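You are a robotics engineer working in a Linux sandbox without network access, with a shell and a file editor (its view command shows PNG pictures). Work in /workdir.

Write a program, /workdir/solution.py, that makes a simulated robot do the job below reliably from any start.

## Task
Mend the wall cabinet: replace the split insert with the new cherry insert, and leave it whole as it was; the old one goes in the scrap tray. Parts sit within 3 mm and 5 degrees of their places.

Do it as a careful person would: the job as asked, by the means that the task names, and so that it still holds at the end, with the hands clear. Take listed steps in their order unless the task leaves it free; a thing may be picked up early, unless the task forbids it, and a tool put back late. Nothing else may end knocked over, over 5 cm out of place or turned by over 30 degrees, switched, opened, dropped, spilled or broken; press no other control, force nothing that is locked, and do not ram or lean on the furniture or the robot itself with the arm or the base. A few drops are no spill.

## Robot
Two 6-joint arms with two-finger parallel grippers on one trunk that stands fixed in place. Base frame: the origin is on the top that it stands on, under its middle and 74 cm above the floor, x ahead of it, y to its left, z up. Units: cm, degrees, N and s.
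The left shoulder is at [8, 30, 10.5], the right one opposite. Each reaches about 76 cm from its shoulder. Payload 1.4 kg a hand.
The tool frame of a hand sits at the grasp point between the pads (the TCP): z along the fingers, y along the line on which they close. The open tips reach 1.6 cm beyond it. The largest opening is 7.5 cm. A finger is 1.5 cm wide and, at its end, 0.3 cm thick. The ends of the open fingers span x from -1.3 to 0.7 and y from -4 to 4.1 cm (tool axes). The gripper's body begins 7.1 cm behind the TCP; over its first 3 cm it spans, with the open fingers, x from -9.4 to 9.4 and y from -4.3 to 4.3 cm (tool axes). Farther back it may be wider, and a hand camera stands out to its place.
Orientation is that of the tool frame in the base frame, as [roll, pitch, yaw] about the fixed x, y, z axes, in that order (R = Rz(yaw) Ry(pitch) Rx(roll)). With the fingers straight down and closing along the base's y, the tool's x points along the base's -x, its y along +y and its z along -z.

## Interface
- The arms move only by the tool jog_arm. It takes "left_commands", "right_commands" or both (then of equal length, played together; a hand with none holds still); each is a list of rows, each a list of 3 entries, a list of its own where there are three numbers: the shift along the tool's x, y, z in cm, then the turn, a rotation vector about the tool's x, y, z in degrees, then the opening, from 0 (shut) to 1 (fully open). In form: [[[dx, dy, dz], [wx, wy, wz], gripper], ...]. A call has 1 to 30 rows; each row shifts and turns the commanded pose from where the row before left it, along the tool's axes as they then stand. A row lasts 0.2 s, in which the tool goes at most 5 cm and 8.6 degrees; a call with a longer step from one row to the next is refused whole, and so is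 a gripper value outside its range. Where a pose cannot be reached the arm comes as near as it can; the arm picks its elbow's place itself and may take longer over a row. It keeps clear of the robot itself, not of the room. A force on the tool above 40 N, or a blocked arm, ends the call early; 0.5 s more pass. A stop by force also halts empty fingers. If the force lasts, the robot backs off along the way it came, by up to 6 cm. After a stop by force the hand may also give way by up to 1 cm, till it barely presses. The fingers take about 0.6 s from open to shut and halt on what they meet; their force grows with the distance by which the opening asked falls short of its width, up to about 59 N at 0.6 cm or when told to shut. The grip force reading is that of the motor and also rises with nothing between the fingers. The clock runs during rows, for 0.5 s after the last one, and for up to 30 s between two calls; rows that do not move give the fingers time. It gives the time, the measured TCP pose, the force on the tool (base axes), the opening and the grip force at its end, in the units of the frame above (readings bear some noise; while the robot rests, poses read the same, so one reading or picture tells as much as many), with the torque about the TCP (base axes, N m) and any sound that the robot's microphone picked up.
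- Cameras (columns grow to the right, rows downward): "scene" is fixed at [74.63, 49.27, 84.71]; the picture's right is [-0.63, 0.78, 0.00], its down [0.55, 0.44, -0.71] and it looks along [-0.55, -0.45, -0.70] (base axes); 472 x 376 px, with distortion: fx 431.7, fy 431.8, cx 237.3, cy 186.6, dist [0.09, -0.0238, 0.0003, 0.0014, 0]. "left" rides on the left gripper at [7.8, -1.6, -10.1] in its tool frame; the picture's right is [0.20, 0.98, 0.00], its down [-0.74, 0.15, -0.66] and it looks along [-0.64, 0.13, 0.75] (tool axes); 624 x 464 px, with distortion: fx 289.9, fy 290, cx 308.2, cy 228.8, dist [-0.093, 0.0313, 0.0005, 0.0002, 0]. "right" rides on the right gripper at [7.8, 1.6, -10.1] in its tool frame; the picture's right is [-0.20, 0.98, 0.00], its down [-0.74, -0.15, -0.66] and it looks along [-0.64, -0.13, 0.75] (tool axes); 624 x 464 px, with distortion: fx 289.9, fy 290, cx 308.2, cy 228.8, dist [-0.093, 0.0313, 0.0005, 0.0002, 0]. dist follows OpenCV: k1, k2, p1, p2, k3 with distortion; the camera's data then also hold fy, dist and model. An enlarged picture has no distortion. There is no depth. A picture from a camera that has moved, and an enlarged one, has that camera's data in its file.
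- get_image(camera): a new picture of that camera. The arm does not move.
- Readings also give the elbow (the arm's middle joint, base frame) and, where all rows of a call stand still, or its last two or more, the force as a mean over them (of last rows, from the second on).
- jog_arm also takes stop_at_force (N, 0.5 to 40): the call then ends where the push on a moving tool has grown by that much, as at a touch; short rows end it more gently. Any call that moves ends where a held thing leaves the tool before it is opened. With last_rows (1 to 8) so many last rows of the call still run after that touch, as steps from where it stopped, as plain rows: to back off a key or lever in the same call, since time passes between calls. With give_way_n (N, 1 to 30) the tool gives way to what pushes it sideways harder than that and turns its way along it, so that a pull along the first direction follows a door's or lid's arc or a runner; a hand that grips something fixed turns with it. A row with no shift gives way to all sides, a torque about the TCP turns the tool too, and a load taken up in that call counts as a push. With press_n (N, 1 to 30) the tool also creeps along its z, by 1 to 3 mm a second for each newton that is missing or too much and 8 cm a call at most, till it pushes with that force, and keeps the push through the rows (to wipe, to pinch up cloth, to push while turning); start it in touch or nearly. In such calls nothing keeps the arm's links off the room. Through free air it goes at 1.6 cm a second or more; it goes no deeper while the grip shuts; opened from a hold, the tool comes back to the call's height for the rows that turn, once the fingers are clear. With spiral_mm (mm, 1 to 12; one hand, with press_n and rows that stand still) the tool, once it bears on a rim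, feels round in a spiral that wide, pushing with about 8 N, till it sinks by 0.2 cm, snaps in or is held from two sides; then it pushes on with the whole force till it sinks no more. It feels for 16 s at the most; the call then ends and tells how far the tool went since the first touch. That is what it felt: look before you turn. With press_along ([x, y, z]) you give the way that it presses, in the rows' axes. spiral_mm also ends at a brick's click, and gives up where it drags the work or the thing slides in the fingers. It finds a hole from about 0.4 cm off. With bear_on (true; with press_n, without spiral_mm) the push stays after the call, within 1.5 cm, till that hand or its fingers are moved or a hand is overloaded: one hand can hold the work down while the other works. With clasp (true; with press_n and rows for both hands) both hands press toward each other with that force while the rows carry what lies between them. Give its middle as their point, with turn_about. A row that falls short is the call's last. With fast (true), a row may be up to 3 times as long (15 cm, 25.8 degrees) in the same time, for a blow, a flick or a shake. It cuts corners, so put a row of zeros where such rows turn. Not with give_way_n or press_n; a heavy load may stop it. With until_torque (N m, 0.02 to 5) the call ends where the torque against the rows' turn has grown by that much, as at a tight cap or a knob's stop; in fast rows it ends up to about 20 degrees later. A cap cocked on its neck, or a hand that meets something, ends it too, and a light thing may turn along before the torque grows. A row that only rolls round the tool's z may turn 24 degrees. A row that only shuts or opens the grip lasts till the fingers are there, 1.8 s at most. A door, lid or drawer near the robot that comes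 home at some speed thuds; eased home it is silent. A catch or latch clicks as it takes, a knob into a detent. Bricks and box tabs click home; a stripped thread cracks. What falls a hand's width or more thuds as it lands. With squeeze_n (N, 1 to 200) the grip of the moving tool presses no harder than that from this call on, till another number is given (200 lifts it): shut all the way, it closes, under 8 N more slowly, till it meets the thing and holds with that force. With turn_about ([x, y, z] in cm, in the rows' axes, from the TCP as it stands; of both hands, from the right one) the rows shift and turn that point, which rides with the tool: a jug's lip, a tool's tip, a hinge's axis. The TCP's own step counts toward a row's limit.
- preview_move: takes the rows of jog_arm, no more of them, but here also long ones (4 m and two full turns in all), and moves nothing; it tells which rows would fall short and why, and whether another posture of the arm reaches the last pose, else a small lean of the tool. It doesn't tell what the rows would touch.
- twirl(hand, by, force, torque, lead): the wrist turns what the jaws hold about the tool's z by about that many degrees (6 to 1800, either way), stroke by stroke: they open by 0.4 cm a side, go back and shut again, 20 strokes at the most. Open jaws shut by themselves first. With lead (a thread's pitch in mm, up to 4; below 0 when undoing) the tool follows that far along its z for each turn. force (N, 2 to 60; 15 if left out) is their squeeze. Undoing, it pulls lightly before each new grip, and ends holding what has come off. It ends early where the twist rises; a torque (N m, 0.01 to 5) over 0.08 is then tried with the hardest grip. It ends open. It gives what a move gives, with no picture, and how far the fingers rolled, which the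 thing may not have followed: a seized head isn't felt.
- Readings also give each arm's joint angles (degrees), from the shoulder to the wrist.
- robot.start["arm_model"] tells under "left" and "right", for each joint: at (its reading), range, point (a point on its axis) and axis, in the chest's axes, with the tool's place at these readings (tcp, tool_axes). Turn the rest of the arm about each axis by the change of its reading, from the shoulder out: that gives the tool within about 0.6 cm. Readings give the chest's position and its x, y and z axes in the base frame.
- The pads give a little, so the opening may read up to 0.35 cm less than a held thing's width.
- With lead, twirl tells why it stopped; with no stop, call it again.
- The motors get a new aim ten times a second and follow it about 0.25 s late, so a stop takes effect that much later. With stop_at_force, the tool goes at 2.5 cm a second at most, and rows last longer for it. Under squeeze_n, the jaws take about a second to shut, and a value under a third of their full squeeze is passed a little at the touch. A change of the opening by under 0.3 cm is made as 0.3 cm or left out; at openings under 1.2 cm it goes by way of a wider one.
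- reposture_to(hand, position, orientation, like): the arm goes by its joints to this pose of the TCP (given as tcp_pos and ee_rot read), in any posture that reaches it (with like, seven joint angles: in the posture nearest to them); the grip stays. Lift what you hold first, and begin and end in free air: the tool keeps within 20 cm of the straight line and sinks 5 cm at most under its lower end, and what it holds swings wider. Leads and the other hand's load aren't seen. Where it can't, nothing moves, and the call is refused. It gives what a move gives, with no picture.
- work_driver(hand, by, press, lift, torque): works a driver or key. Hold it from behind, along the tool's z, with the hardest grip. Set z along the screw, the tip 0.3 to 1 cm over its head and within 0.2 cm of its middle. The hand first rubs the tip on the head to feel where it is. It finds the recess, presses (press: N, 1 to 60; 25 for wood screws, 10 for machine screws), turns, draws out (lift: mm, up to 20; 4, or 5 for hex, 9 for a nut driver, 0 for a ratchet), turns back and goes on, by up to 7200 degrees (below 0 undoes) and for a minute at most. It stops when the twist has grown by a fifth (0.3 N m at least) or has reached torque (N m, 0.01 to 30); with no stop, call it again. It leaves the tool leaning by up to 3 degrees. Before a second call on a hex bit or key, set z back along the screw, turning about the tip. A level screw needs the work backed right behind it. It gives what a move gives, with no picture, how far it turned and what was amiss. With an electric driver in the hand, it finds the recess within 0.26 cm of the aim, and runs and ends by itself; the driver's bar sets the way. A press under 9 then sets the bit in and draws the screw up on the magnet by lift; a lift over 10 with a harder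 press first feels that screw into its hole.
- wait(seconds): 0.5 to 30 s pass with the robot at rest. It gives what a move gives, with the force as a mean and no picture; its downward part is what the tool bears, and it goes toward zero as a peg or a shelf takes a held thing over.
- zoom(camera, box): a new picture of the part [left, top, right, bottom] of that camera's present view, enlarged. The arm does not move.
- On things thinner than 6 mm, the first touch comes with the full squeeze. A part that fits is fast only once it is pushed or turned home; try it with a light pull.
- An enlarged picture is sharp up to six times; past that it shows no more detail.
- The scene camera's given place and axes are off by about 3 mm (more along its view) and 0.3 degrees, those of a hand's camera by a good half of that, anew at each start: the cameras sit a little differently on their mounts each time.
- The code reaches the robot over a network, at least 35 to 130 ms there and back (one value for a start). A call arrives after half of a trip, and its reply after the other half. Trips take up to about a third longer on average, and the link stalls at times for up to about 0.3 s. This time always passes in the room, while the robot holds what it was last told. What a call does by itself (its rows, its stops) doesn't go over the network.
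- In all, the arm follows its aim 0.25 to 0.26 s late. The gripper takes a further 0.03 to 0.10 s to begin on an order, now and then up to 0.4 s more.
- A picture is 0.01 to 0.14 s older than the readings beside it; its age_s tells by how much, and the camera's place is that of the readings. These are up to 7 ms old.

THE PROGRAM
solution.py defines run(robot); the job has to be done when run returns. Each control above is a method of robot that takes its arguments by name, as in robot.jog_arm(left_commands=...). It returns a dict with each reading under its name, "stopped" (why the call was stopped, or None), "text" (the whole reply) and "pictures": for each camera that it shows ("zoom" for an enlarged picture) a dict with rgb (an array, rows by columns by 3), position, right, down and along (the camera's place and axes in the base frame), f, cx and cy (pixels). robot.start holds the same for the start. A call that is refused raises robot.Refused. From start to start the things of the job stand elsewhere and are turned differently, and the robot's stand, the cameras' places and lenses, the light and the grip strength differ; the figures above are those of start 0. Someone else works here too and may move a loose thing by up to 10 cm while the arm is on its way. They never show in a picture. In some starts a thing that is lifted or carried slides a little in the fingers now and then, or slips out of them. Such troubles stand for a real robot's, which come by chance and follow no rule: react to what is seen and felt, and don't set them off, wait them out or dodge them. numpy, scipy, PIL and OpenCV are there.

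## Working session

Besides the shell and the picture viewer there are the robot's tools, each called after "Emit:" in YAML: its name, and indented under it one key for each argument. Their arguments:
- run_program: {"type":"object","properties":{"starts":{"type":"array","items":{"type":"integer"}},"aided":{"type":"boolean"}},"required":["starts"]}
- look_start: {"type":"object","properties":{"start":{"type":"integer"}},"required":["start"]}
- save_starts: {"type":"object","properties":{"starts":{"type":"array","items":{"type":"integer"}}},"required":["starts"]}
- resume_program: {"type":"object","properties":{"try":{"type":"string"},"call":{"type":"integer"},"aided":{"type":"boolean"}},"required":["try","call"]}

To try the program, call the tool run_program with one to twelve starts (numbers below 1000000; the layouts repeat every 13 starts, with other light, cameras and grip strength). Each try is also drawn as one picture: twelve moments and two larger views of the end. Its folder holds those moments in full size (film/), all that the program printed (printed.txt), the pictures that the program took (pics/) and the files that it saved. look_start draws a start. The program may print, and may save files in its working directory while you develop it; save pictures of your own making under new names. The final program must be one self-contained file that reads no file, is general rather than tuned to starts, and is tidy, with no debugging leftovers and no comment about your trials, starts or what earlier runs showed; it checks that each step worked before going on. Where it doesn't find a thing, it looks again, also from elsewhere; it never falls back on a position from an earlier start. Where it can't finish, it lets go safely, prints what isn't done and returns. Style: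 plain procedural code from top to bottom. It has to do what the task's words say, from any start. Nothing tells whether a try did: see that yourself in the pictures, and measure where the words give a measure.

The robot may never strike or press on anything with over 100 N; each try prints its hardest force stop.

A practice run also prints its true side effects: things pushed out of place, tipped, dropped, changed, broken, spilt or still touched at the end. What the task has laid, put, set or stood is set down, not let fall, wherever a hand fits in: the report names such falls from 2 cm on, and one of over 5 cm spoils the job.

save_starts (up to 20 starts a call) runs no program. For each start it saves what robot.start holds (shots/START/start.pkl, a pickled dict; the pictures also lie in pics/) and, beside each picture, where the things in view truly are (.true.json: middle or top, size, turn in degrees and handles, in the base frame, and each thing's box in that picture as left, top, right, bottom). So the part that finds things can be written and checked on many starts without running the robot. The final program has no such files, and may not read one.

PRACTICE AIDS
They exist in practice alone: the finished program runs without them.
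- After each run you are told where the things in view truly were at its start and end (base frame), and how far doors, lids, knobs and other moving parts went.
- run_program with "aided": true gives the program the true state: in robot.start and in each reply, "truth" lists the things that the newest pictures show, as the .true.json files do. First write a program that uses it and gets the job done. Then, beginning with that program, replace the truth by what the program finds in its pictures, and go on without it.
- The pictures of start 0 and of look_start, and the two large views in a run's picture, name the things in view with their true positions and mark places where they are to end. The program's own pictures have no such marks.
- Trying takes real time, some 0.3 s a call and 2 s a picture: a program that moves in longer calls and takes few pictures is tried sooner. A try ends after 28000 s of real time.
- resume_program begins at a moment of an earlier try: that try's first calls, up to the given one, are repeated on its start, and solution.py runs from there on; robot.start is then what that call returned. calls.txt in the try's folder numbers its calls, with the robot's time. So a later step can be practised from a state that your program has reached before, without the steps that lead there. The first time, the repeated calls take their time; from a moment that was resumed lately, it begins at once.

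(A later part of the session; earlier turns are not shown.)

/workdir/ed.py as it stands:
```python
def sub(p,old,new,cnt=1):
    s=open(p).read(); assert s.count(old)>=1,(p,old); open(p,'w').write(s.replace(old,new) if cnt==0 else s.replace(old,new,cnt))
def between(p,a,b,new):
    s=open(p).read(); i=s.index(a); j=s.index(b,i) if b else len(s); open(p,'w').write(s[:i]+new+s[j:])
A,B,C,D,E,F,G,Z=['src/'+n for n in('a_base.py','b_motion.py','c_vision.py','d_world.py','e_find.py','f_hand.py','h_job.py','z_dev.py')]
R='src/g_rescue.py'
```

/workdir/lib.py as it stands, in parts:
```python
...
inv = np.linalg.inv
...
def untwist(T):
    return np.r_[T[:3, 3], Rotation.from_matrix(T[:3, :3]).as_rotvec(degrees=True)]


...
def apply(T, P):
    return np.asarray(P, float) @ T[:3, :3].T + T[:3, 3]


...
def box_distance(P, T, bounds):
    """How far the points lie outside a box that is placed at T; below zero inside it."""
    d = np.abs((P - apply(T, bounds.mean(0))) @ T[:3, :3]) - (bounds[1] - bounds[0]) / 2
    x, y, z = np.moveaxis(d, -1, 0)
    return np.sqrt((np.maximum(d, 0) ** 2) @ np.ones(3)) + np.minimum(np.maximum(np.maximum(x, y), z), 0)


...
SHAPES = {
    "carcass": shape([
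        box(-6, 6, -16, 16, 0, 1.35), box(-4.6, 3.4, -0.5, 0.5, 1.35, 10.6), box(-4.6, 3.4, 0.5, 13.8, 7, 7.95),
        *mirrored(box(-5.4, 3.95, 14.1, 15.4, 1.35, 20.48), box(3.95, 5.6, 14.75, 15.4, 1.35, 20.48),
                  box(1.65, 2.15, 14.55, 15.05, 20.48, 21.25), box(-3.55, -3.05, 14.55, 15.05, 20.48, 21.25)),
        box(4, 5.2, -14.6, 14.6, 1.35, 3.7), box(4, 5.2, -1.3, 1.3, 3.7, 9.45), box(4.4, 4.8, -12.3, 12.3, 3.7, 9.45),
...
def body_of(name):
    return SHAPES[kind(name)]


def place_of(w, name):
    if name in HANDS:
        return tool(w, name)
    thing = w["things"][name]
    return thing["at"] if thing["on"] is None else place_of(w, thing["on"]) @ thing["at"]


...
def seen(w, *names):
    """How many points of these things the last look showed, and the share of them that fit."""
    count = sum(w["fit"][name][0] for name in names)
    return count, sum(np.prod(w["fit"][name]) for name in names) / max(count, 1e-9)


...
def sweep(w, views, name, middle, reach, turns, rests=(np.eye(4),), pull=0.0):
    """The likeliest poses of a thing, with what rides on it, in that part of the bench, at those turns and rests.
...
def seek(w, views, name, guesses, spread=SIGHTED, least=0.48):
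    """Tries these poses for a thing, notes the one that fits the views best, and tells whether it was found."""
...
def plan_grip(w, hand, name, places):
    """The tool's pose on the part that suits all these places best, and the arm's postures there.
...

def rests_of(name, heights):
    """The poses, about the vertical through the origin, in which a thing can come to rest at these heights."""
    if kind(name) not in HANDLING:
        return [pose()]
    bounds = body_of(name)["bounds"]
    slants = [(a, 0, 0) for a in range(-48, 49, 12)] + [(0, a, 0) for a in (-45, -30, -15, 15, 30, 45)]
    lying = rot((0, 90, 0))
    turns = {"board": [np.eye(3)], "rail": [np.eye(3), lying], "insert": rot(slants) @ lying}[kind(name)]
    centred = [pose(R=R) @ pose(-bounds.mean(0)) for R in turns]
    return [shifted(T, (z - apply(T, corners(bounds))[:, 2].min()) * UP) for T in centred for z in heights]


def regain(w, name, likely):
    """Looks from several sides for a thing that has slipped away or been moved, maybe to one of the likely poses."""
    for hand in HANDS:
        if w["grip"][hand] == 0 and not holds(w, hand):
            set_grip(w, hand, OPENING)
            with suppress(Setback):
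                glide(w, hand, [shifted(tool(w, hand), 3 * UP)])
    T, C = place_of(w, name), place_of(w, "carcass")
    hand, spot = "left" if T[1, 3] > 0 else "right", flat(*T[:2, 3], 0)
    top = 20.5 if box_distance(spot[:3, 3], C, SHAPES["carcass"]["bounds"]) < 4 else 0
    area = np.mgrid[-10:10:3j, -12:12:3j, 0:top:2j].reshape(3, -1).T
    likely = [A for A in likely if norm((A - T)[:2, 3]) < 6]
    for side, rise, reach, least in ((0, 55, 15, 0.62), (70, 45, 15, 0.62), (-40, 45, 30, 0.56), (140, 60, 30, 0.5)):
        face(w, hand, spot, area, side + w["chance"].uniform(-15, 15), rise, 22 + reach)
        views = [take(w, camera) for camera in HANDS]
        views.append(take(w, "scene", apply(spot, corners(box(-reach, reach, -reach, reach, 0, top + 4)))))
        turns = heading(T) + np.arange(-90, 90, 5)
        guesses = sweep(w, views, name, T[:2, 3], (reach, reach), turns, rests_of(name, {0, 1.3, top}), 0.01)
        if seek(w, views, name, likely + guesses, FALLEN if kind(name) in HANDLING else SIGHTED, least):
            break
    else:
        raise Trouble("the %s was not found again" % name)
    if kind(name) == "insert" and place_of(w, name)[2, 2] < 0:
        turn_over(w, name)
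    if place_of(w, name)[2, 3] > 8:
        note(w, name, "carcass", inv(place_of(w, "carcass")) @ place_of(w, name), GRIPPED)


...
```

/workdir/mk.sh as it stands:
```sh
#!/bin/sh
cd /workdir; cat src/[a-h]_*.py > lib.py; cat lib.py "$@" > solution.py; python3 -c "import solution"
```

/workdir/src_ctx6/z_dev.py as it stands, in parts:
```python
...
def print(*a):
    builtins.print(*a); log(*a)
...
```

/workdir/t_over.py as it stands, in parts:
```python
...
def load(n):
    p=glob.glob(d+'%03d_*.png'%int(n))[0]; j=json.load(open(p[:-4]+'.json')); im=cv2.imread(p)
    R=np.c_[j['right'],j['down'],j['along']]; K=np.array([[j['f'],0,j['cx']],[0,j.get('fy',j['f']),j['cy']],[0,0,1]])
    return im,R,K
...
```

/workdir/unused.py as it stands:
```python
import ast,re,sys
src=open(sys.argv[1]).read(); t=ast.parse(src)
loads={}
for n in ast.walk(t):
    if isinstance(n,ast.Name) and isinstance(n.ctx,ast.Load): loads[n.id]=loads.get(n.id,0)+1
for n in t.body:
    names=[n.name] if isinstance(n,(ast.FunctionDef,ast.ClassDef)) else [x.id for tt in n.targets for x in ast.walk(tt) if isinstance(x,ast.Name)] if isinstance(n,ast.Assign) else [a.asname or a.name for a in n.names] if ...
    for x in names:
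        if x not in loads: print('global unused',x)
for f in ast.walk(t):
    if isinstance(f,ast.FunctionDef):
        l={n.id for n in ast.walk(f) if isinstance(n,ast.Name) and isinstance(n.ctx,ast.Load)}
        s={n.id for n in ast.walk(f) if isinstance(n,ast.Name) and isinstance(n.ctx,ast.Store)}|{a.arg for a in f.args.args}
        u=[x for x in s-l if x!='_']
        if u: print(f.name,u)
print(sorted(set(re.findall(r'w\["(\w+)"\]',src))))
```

View /workdir/v/m.png

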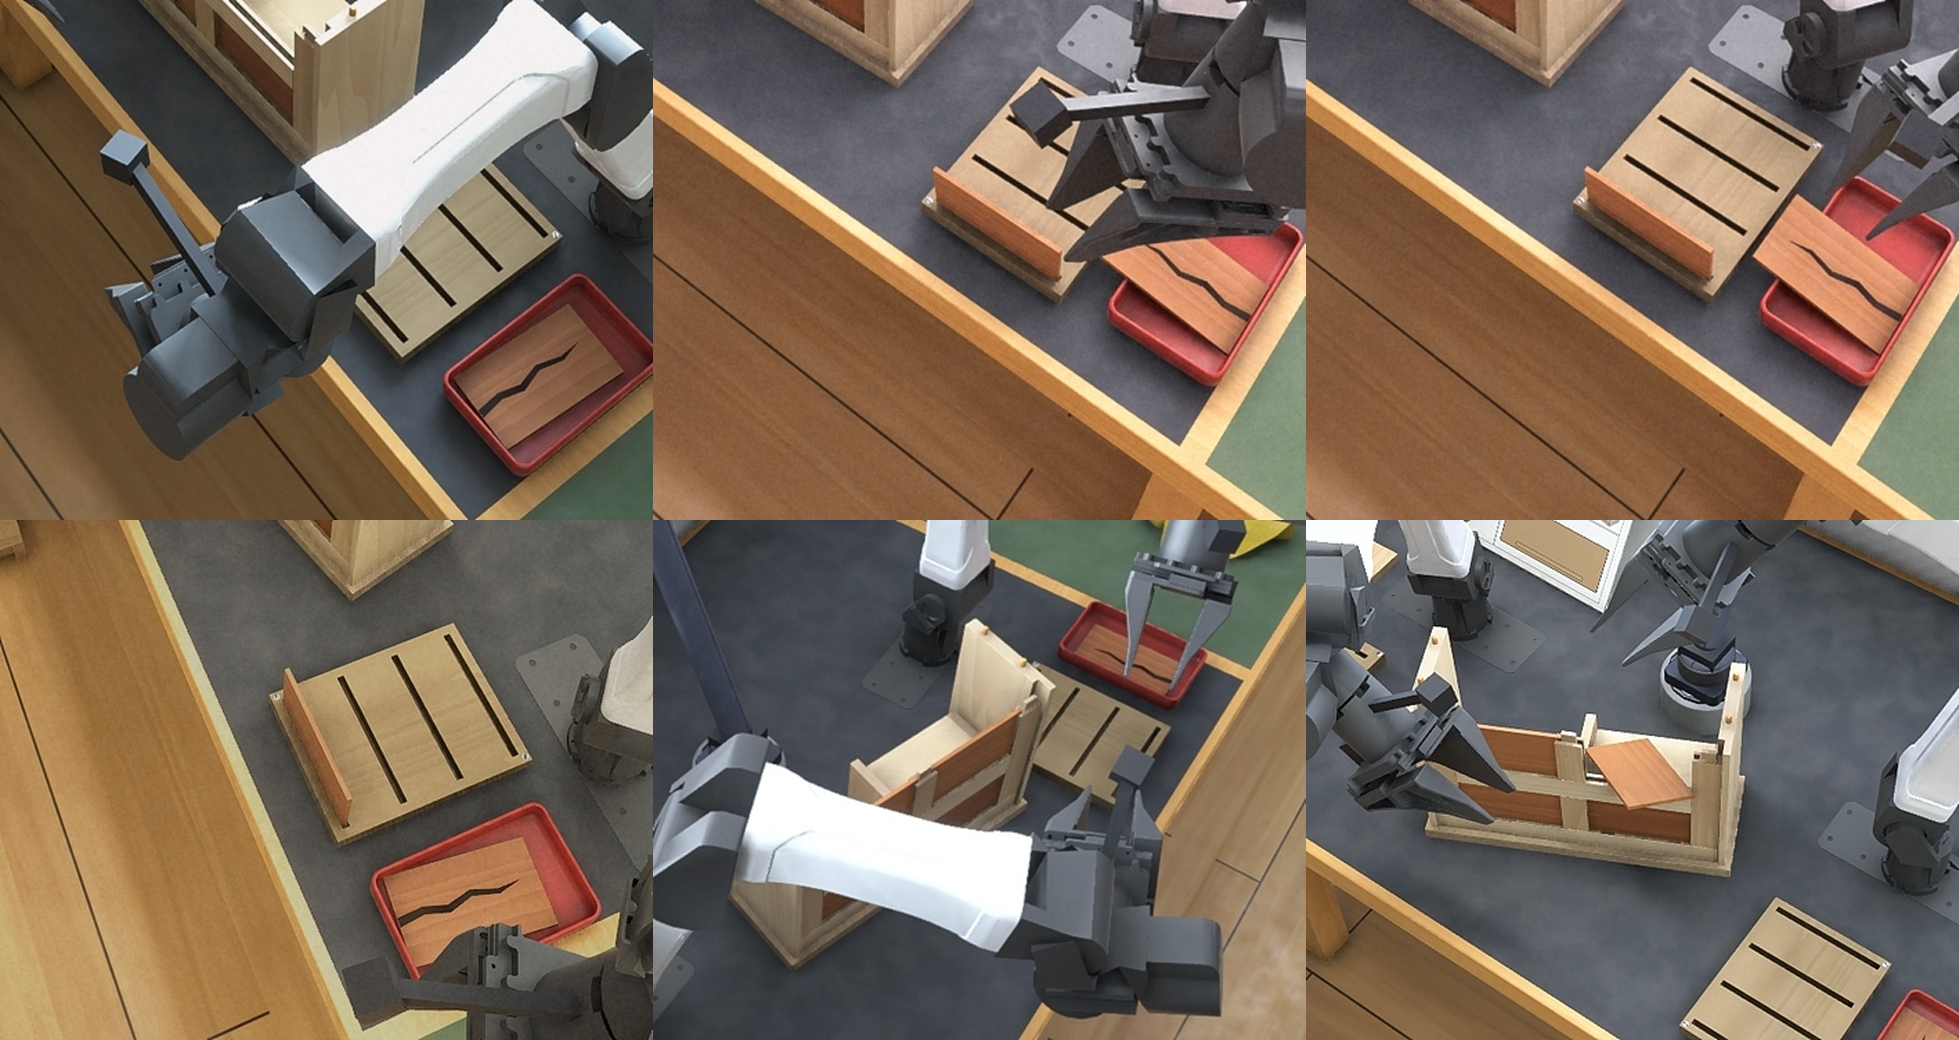

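```bash
cd /workdir && export OMP_NUM_THREADS=1 OPENBLAS_NUM_THREADS=1 && python - <<'E'
from ed import *
sub(R,'''    top = 20.5 if box_distance(spot[:3, 3], C, SHAPES["carcass"]["bounds"]) < 4 else 0
''','''    heights = (0, 1.3, 12.1, 20.5) if box_distance(spot[:3, 3], C, SHAPES["carcass"]["bounds"]) < 4 else (1.3, 0)
    top = heights[-1]
''')
sub(R,'rests_of(name, {0, 1.3, top})','rests_of(name, heights)')
E
./mk.sh; cat > t_321.py <<'E'
import sys,time,lib as S,lk,numpy as np
np.set_printoptions(precision=1,suppress=True,linewidth=200)
for n in sys.argv[2:]:
    w,views,poses=lk.load(sys.argv[1],n); name,*args=w['args']
    args[3]=S.rests_of(name,(0,1.3,12.1,20.5)); t=time.time(); G=S.sweep(w,views,name,*args)
    mid=S.body_of(name)['bounds'].mean(0); C=S.inv(S.place_of(w,'carcass'))
    print([np.r_[S.apply(C@T,mid),np.degrees(np.arccos(abs(T[2,0])))].round(1).tolist() for T in G])
    ok=S.seek(w,views,name,G,S.FALLEN,0.5); T=S.place_of(w,name)
    print(n,ok and (S.apply(C@T,mid),np.degrees(np.arccos(abs(T[2,0]))),S.seen(w,name)),'%.0fs'%(time.time()-t))
    if ok:
        for hand in S.HANDS:
            try: print(hand,S.untwist(S.plan_grip(w,hand,name,[T])[0]))
            except S.Setback as e: print(e)
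E
timeout 500 python t_321.py 027_start321 503 504
```

```text
[[2.9, 9.7, 0.2, 0.0], [-12.4, 8.5, 5.7, 48.0], [-12.2, 6.9, 5.7, 48.0], [4.6, 6.5, 14.6, 24.0]]
503 False 43s
[[4.2, 6.1, 2.6, 45.0], [-2.5, 7.1, 14.7, 45.0], [4.1, 5.5, 2.6, 45.0], [3.7, 6.5, 14.0, 30.0], [5.1, 5.7, 3.9, 45.0]]
504 False 44s
```

```bash
cd /workdir && ./mk.sh && wc -l solution.py && awk 'length>120' solution.py | wc -l && python unused.py; python -c "import ast;ast.parse(open('solution.py').read())" && md5sum solution.py && grep -n -i -E "open\(|pickle|truth|debug|start [0-9]|trial" solution.py | head
```

```text
1976 solution.py
0
bbd7f4b31183008db1095e945f13504b  solution.py
453:        trials = np.r_[[Q], Q + size * bumps[..., None] * rng.normal(size=(60, 1, 6)) * rng.uniform(0, 1, (60, 1, 1))]
454:        M = (chain(arm, trials.reshape(-1, 6))[0] @ held).reshape(61, -1, 4, 4)
458:        length = norm(np.diff(M[..., :3, 3], axis=1), axis=2) + np.abs(np.diff(trials, axis=1)).max(2) ** 2 / 8
460:        better = [trials[k] for k in np.argsort(cost)[:6] if cost[k] < cost[0]]
1159:    before, trials = dict(w["things"]), []
1164:        trials.append((share * min(count / 40, 1) * right_tint(w, views, name, fit[0]), fit))
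1165:    share, fit = max(trials, key=lambda trial: trial[0])
1277:        trials = []
1282:            trials.append((share * min(count / 60, 1), fit))
1283:        (second, _), (best, fit) = sorted(trials, key=lambda trial: trial[0])[-2:]Traceback (most recent call last):
  File "/workdir/unused.py", line 2, in <module>
    src=open(sys.argv[1]).read(); t=ast.parse(src)
             ~~~~~~~~^^^
IndexError: list index out of range
```

```bash
cd /workdir && sed -n 1,420p solution.py
```

```text
"""Mends the wall cabinet: board off, rail off, split insert to the tray, new insert in, rail on, board on.

Each thing is modelled as boxes whose edges are fitted to the pictures. The same fits show how the soft arms are bent
and how a part lies in the fingers, so every joint is lined up by sight. Units are cm and degrees, poses are 4 x 4
matrices, and the dict w holds all that is known of the robot and the bench. The job's steps stand at the end.
"""
from contextlib import suppress
from itertools import product

import cv2
import numpy as np
from scipy.sparse.csgraph import dijkstra
from scipy.spatial.distance import cdist
from scipy.spatial.transform import Rotation

HANDS = ("left", "right")
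JOINTS = [0, 1, 3, 4, 5, 6]
UP = np.array([0.0, 0.0, 1.0])
inv = np.linalg.inv
norm = np.linalg.norm


class Trouble(Exception):
    """The job cannot go on."""


class Setback(Trouble):
    """A step has not worked and may be tried again."""


class Lost(Setback):
    """The named thing has left the fingers or the place where it was."""

    def __str__(self):
        return "the %s is not where it was" % self.args[0]


# ---------------------------------------------------------------- poses

def pose(p=(0, 0, 0), R=np.eye(3)):
    T = np.eye(4)
    T[:3, :3], T[:3, 3] = R, p
    return T


def rot(degrees):
    return Rotation.from_rotvec(degrees, degrees=True).as_matrix()


def flat(x, y, yaw, z=0.0):
    """The pose of something that stands level."""
    return pose((x, y, z), rot((0, 0, yaw)))


def twist(v):
    """Pose from a shift (cm) and a rotation vector (degrees)."""
    return pose(v[:3], rot(v[3:]))


def untwist(T):
    return np.r_[T[:3, 3], Rotation.from_matrix(T[:3, :3]).as_rotvec(degrees=True)]


def twists(V):
    T = np.tile(np.eye(4), (len(V), 1, 1))
    T[:, :3, :3], T[:, :3, 3] = rot(V[:, 3:]), V[:, :3]
    return T


def untwists(T):
    return np.c_[T[:, :3, 3], Rotation.from_matrix(T[:, :3, :3]).as_rotvec(degrees=True)]


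def apply(T, P):
    return np.asarray(P, float) @ T[:3, :3].T + T[:3, 3]


def shifted(T, d):
    return pose(d) @ T


def unit(v):
    return np.asarray(v, float) / norm(v)


def heading(T):
    return np.degrees(np.arctan2(-T[0, 1], T[1, 1]))


def upright(T):
    return T[2, 2] > 0.71


def raised(T, height):
    """The pose shifted upward along the steepest of its own axes."""
    axis = T[:3, np.abs(T[2, :3]).argmax()]
    return shifted(T, height * np.sign(axis[2]) * axis)


def drawn_back(T, distance):
    return T @ pose((0, 0, -distance))


def between(A, B, t):
    return A @ twist(t * untwist(inv(A) @ B))


# ---------------------------------------------------------------- arm model

def arm_model(start, hand):
    """The arm's six moving joints and its tool, in the base frame."""
    m = start["arm_model"][hand]
    chest = pose(start["chest position"], np.array(start["chest axes"]).T)
    axes = np.array(m["axis"])[JOINTS] @ chest[:3, :3].T
    tool = pose(m["tcp"], Rotation.from_matrix(np.array(m["tool_axes"]).T).as_matrix())
    return {"at": np.array(m["at"])[JOINTS], "range": np.array(m["range"])[JOINTS],
            "point": apply(chest, np.array(m["point"])[JOINTS]),
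            "axis": axes / norm(axes, axis=1)[:, None], "tool": chest @ tool,
            "side": 1 if hand == "left" else -1}


def chain(arm, Q):
    """For rows of joint angles: tool poses, and each joint's point and axis."""
    Q = np.atleast_2d(Q)
    T = np.tile(np.eye(4), (len(Q), 1, 1))
    points, axes = [], []
    for i in range(6):
        p, a = arm["point"][i], arm["axis"][i]
        points.append(T[:, :3, :3] @ p + T[:, :3, 3])
        axes.append(T[:, :3, :3] @ a)
        K, turn = np.zeros((4, 4)), np.radians(Q[:, i] - arm["at"][i])[:, None, None]
        K[:3, :3] = [[0, -a[2], a[1]], [a[2], 0, -a[0]], [-a[1], a[0], 0]]
        K[:3, 3] = -K[:3, :3] @ p
        T = T @ (np.eye(4) + np.sin(turn) * K + (1 - np.cos(turn)) * (K @ K))
    return T @ arm["tool"], np.stack(points, 1), np.stack(axes, 1)


def solve(arm, T, near=None):
    """Joint angles for tool poses, and how many degrees they keep from the joints' ends."""
    T = np.reshape(T, (-1, 4, 4))
    wrist = T[:, :3, 3] - 20 * T[:, :3, 2] - arm["point"][0]
    Q = np.tile([0.0, 10, 90, 70, 90, 0], (len(T), 1))
    Q[:, 0] = -arm["side"] * np.degrees(np.arctan2(wrist[:, 1], wrist[:, 0]))
    Q = Q if near is None else near + 0 * Q
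    for _ in range(40):
        F, P, A = chain(arm, Q)
        turn = Rotation.from_matrix(T[:, :3, :3] @ F[:, :3, :3].transpose(0, 2, 1)).as_rotvec()
        e = np.c_[T[:, :3, 3] - F[:, :3, 3], 20 * turn]
        if norm(e, axis=1).max() < 2e-3:
            break
        J = np.concatenate([np.cross(A, F[:, None, :3, 3] - P), 20 * A], 2)
        d = np.degrees(np.linalg.solve(J @ J.transpose(0, 2, 1) + 0.5 * np.eye(6), J @ e[..., None])[..., 0])
        Q += d * np.minimum(1, 20 / (np.abs(d).max(1, keepdims=True) + 1e-9))
        Q = np.clip(Q, arm["range"][:, 0] - [0, 0, 0, 30, 0, 30], arm["range"][:, 1] + [0, 0, 0, 30, 0, 30])
    return Q, np.where(norm(e, axis=1) < 0.05, leeway(arm, Q), -99.0)


def hand_balls(side, opening, fingers=True):
    """Balls that cover the hand and its camera, as rows of x, y, z in the tool's frame and radius."""
    g = opening / 2
    rows = [(-4.4, 0, -10, 3.3), (-4.4, 0, -13.5, 3.3), (-4.4, 0, -17, 3.5),
            (8.4, -1.7 * side, -10.8, 1.6), (5.5, -1.3 * side, -11.1, 1.2), (2, -0.8 * side, -11.5, 1.4)]
    for y in (-1, 1):
        if fingers:
            rows += [(-0.3, y * (g + 0.2), 0.7, 1.0), (-0.8, y * (g + 0.5), -1.6, 1.5),
                     (-1.4, y * (g + 0.9), -4.4, 2.1)]
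        rows += [(-4.8, y * (g + 0.9), -5.2, 2.0), (-8.2, y * (g + 0.9), -5.8, 1.6),
                 (-1.5, y * 2.8, -7.6, 2.3), (-7.2, y * 2.8, -7.8, 2.5)]
    return np.array(rows)


def placed(T, P):
    """The points in each of these poses."""
    return P @ T[:, :3, :3].transpose(0, 2, 1) + T[:, None, :3, 3]


def leeway(arm, Q):
    """Degrees left to the joints' ends, to postures in which two joints work alike, or till the arm meets itself."""
    T, P, A = chain(arm, Q)
    out = ((P[:, 3] - P[:, 0]) * np.cross(A[:, 1], UP)).sum(1)
    ends = np.minimum(Q - arm["range"][:, 0], arm["range"][:, 1] - Q).min(1)
    hand, upper = hand_balls(arm["side"], 7.5), (P[:, 2] - P[:, 1])[:, None]
    M = placed(T, hand[:, :3]) - P[:, None, 1]
    t = ((M * upper).sum(2) / (upper * upper).sum(2)).clip(0, 1)
    apart = (norm(M - t[..., None] * upper, axis=2) - hand[:, 3]).min(1)
    wrist, elbow = 72 - np.abs(Q[:, 4] - 90), 67 - np.abs(Q[:, 2] - 89)
    return np.min([ends, 3 * (out - 5), wrist, elbow, 4 * (apart - 5.8)], axis=0)


# How large the errors in bent() may be: the joints' zeros, the foot, the hand, the upper arm and the forearm.
ARM_SPREAD = np.array([1.5, 1.5, 2, 3, 3, 3.5] + [0.8, 0.8, 0.6, 0.5, 1.0, 0.3] + [0.15] * 3 + [0.25] * 3 + [0.2] * 6)


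def bent(arm, x):
    """The arm with errors in its joints' zeros, its foot, its hand and its links."""
    point, tool = arm["point"].copy(), arm["tool"] @ twist(x[12:18])
    for joint, d in ((2, x[18:21]), (3, x[21:24])):
        point[joint:] += d
        tool[:3, 3] += d
    foot = pose(arm["point"][0] * (1, 1, 0))
    B = foot @ twist(x[6:12]) @ inv(foot)
    return dict(arm, at=arm["at"] - x[:6], point=apply(B, point), axis=arm["axis"] @ B[:3, :3].T, tool=B @ tool)


def sensitivity(arm, x, Q, M):
    """Poses of frames that ride at M on the hand, and how they twist with each of the arm's errors."""
    T = chain(bent(arm, x), Q)[0] @ M
    J = [untwists(inv(T) @ chain(bent(arm, x + 0.01 * e), Q)[0] @ M) / 0.01 for e in np.eye(len(x))]
    return T, np.stack(J, 2)


def calibrate(arm, x, sightings):
    """The arm's errors, and their covariance, from sightings (joint angles, mount, camera pose, covariance)."""
    Q, M, seen, C = (np.array(column) for column in zip(*sightings))
    age = np.arange(len(Q))[::-1, None, None]
    root = inv(np.linalg.cholesky(C + np.diag([0.03] * 3 + [0.08] * 3) ** 2 * (1 + 2 * np.minimum(age, 12))))
    for step in range(4):
        T, J = sensitivity(arm, x, Q, M)
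        r, J = (root @ untwists(inv(T) @ seen)[..., None])[..., 0], root @ J
        trust = 1 / np.sqrt(1 + (r ** 2).sum(1) / 25) if step else np.ones(len(Q))
        H = np.einsum("n,nki,nkj->ij", trust, J, J) + np.diag(ARM_SPREAD ** -2.0)
        x = x + np.linalg.solve(H, np.einsum("n,nki,nk->i", trust, J, r) - x / ARM_SPREAD ** 2)
    return x, inv(H)


def arm_balls(arm, Q, opening, fingers=True):
    """Balls that cover the arm: middles for each row of joint angles, radii, and the tool's poses."""
    T, P, A = chain(arm, Q)
    hand = hand_balls(arm["side"], opening, fingers)
    middles, outward = [placed(T, hand[:, :3])], arm["side"] * A[:, 4]
    middles.append(np.stack([P[:, 4] + 2.5 * outward, P[:, 3]], 1))
    fore = P[:, 3] - P[:, 2]
    over = np.cross(fore, A[:, 2]) / 25
    middles.append(np.stack([P[:, 2] + t * fore + 5.5 * (1 - t) * over for t in (0.15, 0.35, 0.55, 0.75)], 1))
    middles.append(np.stack([P[:, 1] + t * (P[:, 2] - P[:, 1]) for t in (0.4, 0.6, 0.8, 1.0)], 1))
    return np.concatenate(middles, 1), np.r_[hand[:, 3], 4.2, 4.5, [4.2] * 4, 4, 4, 4, 5], T


# ---------------------------------------------------------------- moving

def other(hand):
    return "right" if hand == "left" else "left"


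def call(w, name, **args):
    """Uses one of the robot's controls and keeps its readings."""
    try:
        reply = getattr(w["robot"], name)(**args)
    except w["robot"].Refused as refusal:
        raise Setback("%s was refused: %s" % (name, refusal))
    if "left_tcp_pos" in reply:
        w["now"] = reply
    return reply


def reading(w, hand):
    """The tool's pose as the motors read it."""
    R = Rotation.from_euler("xyz", w["now"][hand + "_ee_rot"], degrees=True).as_matrix()
    return pose(w["now"][hand + "_tcp_pos"], R)


def angles(w, hand):
    return np.array(w["now"][hand + "_joint angles"], float)[JOINTS]


def tool(w, hand):
    """The tool's pose with the arm's known errors allowed for."""
    q = angles(w, hand)
    return chain(w["arm"][hand], q)[0][0] @ inv(chain(w["ideal"][hand], q)[0][0]) @ reading(w, hand)


def gap(w, hand):
    return w["now"][hand + "_finger_gap"]


def check_holds(w):
    """Notices fingers that have shut on nothing; what they held is then supposed to lie below them."""
    for hand in HANDS:
        if holds(w, hand) and gap(w, hand) < 0.15:
            T = place_of(w, name := holds(w, hand))
            note(w, name, None, flat(*T[:2, 3], heading(T)), GRIPPED)
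            raise Lost(name)


def follow(w, hand, path, step=3.0, turn=6.0, rest=0):
    """Leads the commanded pose along the path, and tells whether the arm could keep to it."""
    rows, aim = [], w["aim"][hand]
    for T in path:
        d = untwist(inv(aim) @ T)
        count = max(1, int(np.ceil(max(norm(d[:3]) / step, norm(d[3:]) / turn))))
        stations = [between(aim, T, k / count) for k in range(count + 1)]
        rows += [untwist(inv(A) @ B) for A, B in zip(stations, stations[1:])]
        aim = T
    rows = [[v[:3].tolist(), v[3:].tolist(), w["grip"][hand]] for v in rows + [np.zeros(6)] * rest]
    for k in range(0, len(rows), 30):
        reply = call(w, "jog_arm", **{hand + "_commands": rows[k:k + 30]})
        short = "out of reach" in reply["text"]
        w["aim"][hand] = reading(w, hand) if reply["stopped"] or short else aim
        if reply["stopped"]:
            call(w, "wait", seconds=1)
        check_holds(w)
        if reply["stopped"]:
            raise Setback("the %s arm was stopped" % hand)
        if short:
            return False
    return True


def lead(w, hand, Q, step, turn):
    """Leads the arm through rows of joint angles, with the command as far ahead of it as it is now."""
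    ideal = w["ideal"][hand]
    now, aimed = solve(ideal, np.array([reading(w, hand), w["aim"][hand]]), angles(w, hand))[0]
    return follow(w, hand, chain(ideal, Q + aimed - now)[0], step, turn, 1)


def glide(w, hand, goals, step=2.0, turn=5.0):
    """Moves the tool in straight lines through these poses."""
    start, path = tool(w, hand), []
    for A, B in zip([start] + goals, goals):
        d = untwist(inv(A) @ B)
        count = int(np.ceil(max(norm(d[:3]) / step, norm(d[3:]) / turn, 1)))
        path += [between(A, B, (k + 1) / count) for k in range(count)]
    Q, margin = solve(w["arm"][hand], np.array(path), angles(w, hand))
    kept = margin.min() > -3 and lead(w, hand, Q, step * 1.2, turn * 1.2)
    if not kept and norm(tool(w, hand)[:3, 3] - goals[-1][:3, 3]) > 0.6:
        raise Setback("the %s arm cannot reach that far" % hand)


def settle(w, hand, goal, near=0.1, tries=3):
    """Corrects the command until the tool, which sags and sticks, has come to this pose."""
    for _ in range(tries):
        d = untwist(inv(tool(w, hand)) @ goal)
        if norm(d[:3]) < near and norm(d[3:]) < 4 * near:
            break
        follow(w, hand, [w["aim"][hand] @ twist(0.8 * d)], rest=1)


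def sink(w, hand, depth):
    """Lowers the hand by at most that much, until something bears it."""
    for _ in range(int(depth / 0.4)):
        height = reading(w, hand)[2, 3]
        follow(w, hand, [shifted(w["aim"][hand], -0.4 * UP)], 0.2, rest=1)
        if height - reading(w, hand)[2, 3] < 0.15:
            break


def set_grip(w, hand, opening):
    w["grip"][hand] = float(np.clip(opening / 7.5, 0, 1))
    follow(w, hand, [], rest=2)


def box_distance(P, T, bounds):
    """How far the points lie outside a box that is placed at T; below zero inside it."""
    d = np.abs((P - apply(T, bounds.mean(0))) @ T[:3, :3]) - (bounds[1] - bounds[0]) / 2
    x, y, z = np.moveaxis(d, -1, 0)
    return np.sqrt((np.maximum(d, 0) ** 2) @ np.ones(3)) + np.minimum(np.maximum(np.maximum(x, y), z), 0)


def load_points(w, hand):
    """Points all round what the hand holds, in the tool's frame."""
    name = holds(w, hand)
    return apply(w["things"][name]["at"], body_of(name)["hull"]) if name else np.zeros((0, 3))


def balls(w, hand, Q):
    """Balls that cover the arm and, after them, what it holds."""
    M, r, T = arm_balls(w["arm"][hand], Q, gap(w, hand))
    P = load_points(w, hand)
    return np.concatenate([M, placed(T, P)], 1), np.r_[r, np.zeros(len(P))]


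def surroundings(w, hand):
    return obstacles(w), balls(w, other(hand), angles(w, other(hand)))


def distances(w, hand, Q, around):
    """For rows of joint angles: how far arm and load keep from the table, the other arm, each other and each box."""
    boxes, (N, s) = around
    M, r = balls(w, hand, Q)
    d = [M[..., 2], (cdist(M.reshape(-1, 3), N[0]) - s - 1.0).min(1).reshape(M.shape[:2])]
    d = [(column - r).min(1) for column in d + [box_distance(M, T, bounds) for T, bounds in boxes]]
    load = M[:, r == 0]
    if load.size:
        foot = norm((load - w["arm"][hand]["point"][0])[..., :2], axis=-1)
        d.append(np.maximum(foot - 8, load[..., 2] - 15).min(1))
        d.append((norm(load[:, :, None] - M[:, None, r >= 4], axis=-1) - r[r >= 4]).min((1, 2)))
    return np.transpose(d)


def clearance(w, hand, Q, around=None):
    """Least distance of the arm and its load from anything, for rows of joint angles."""
    return distances(w, hand, Q, around or surroundings(w, hand)).min(1)


def line(a, b):
    """Rows of joint angles in small steps from a to b."""
    return np.linspace(a, b, int(np.abs(b - a).max() / 2.5) + 2)[1:]


def passage(w, hand, goal, keep):
    """A test of rows of joint angles on the way to the goal: whether they keep that far from whatever is in the way.

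    Of a thing that is nearer at one end of the way, they have to draw clear bit by bit.
    """
    arm, ends, around = w["arm"][hand], np.array([angles(w, hand), goal]), surroundings(w, hand)
    tight, slack = distances(w, hand, ends, around), min(2, leeway(arm, ends).min() - 1)

    def free(Q):
        need = (tight - 0.3 + 0.08 * np.abs(Q[:, None] - ends).max(2, keepdims=True)).min(1)
        return (leeway(arm, Q) > slack) & (distances(w, hand, Q, around) >= np.minimum(keep, need)).all(1)

    return free


def route(w, hand, goal, free):
    """Rows of joint angles that lead to the goal and all pass this test, if there are any."""
    arm, rng, ends = w["arm"][hand], w["chance"], np.array([angles(w, hand), goal])
    if free(line(*ends)).all():
        return line(*ends)
    t = np.clip(rng.uniform(-0.2, 1.2, (1200, 1)) + 0.25 * rng.normal(size=(1200, 6)), 0, 1)
```

```bash
cd /workdir && python unused.py solution.py; cp solution.py final_033.py
```

```text
global unused run
['aim', 'arm', 'balls', 'bare', 'c', 'camera', 'chance', 'errors', 'f', 'fit', 'fitter', 'free', 'grip', 'ideal', 'last', 'lens', 'mount', 'now', 'porter', 'post', 'robot', 'scene', 'sightings', 'source', 'split', 'things', 'tone', 'unseen', 'views', 'wide']
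```

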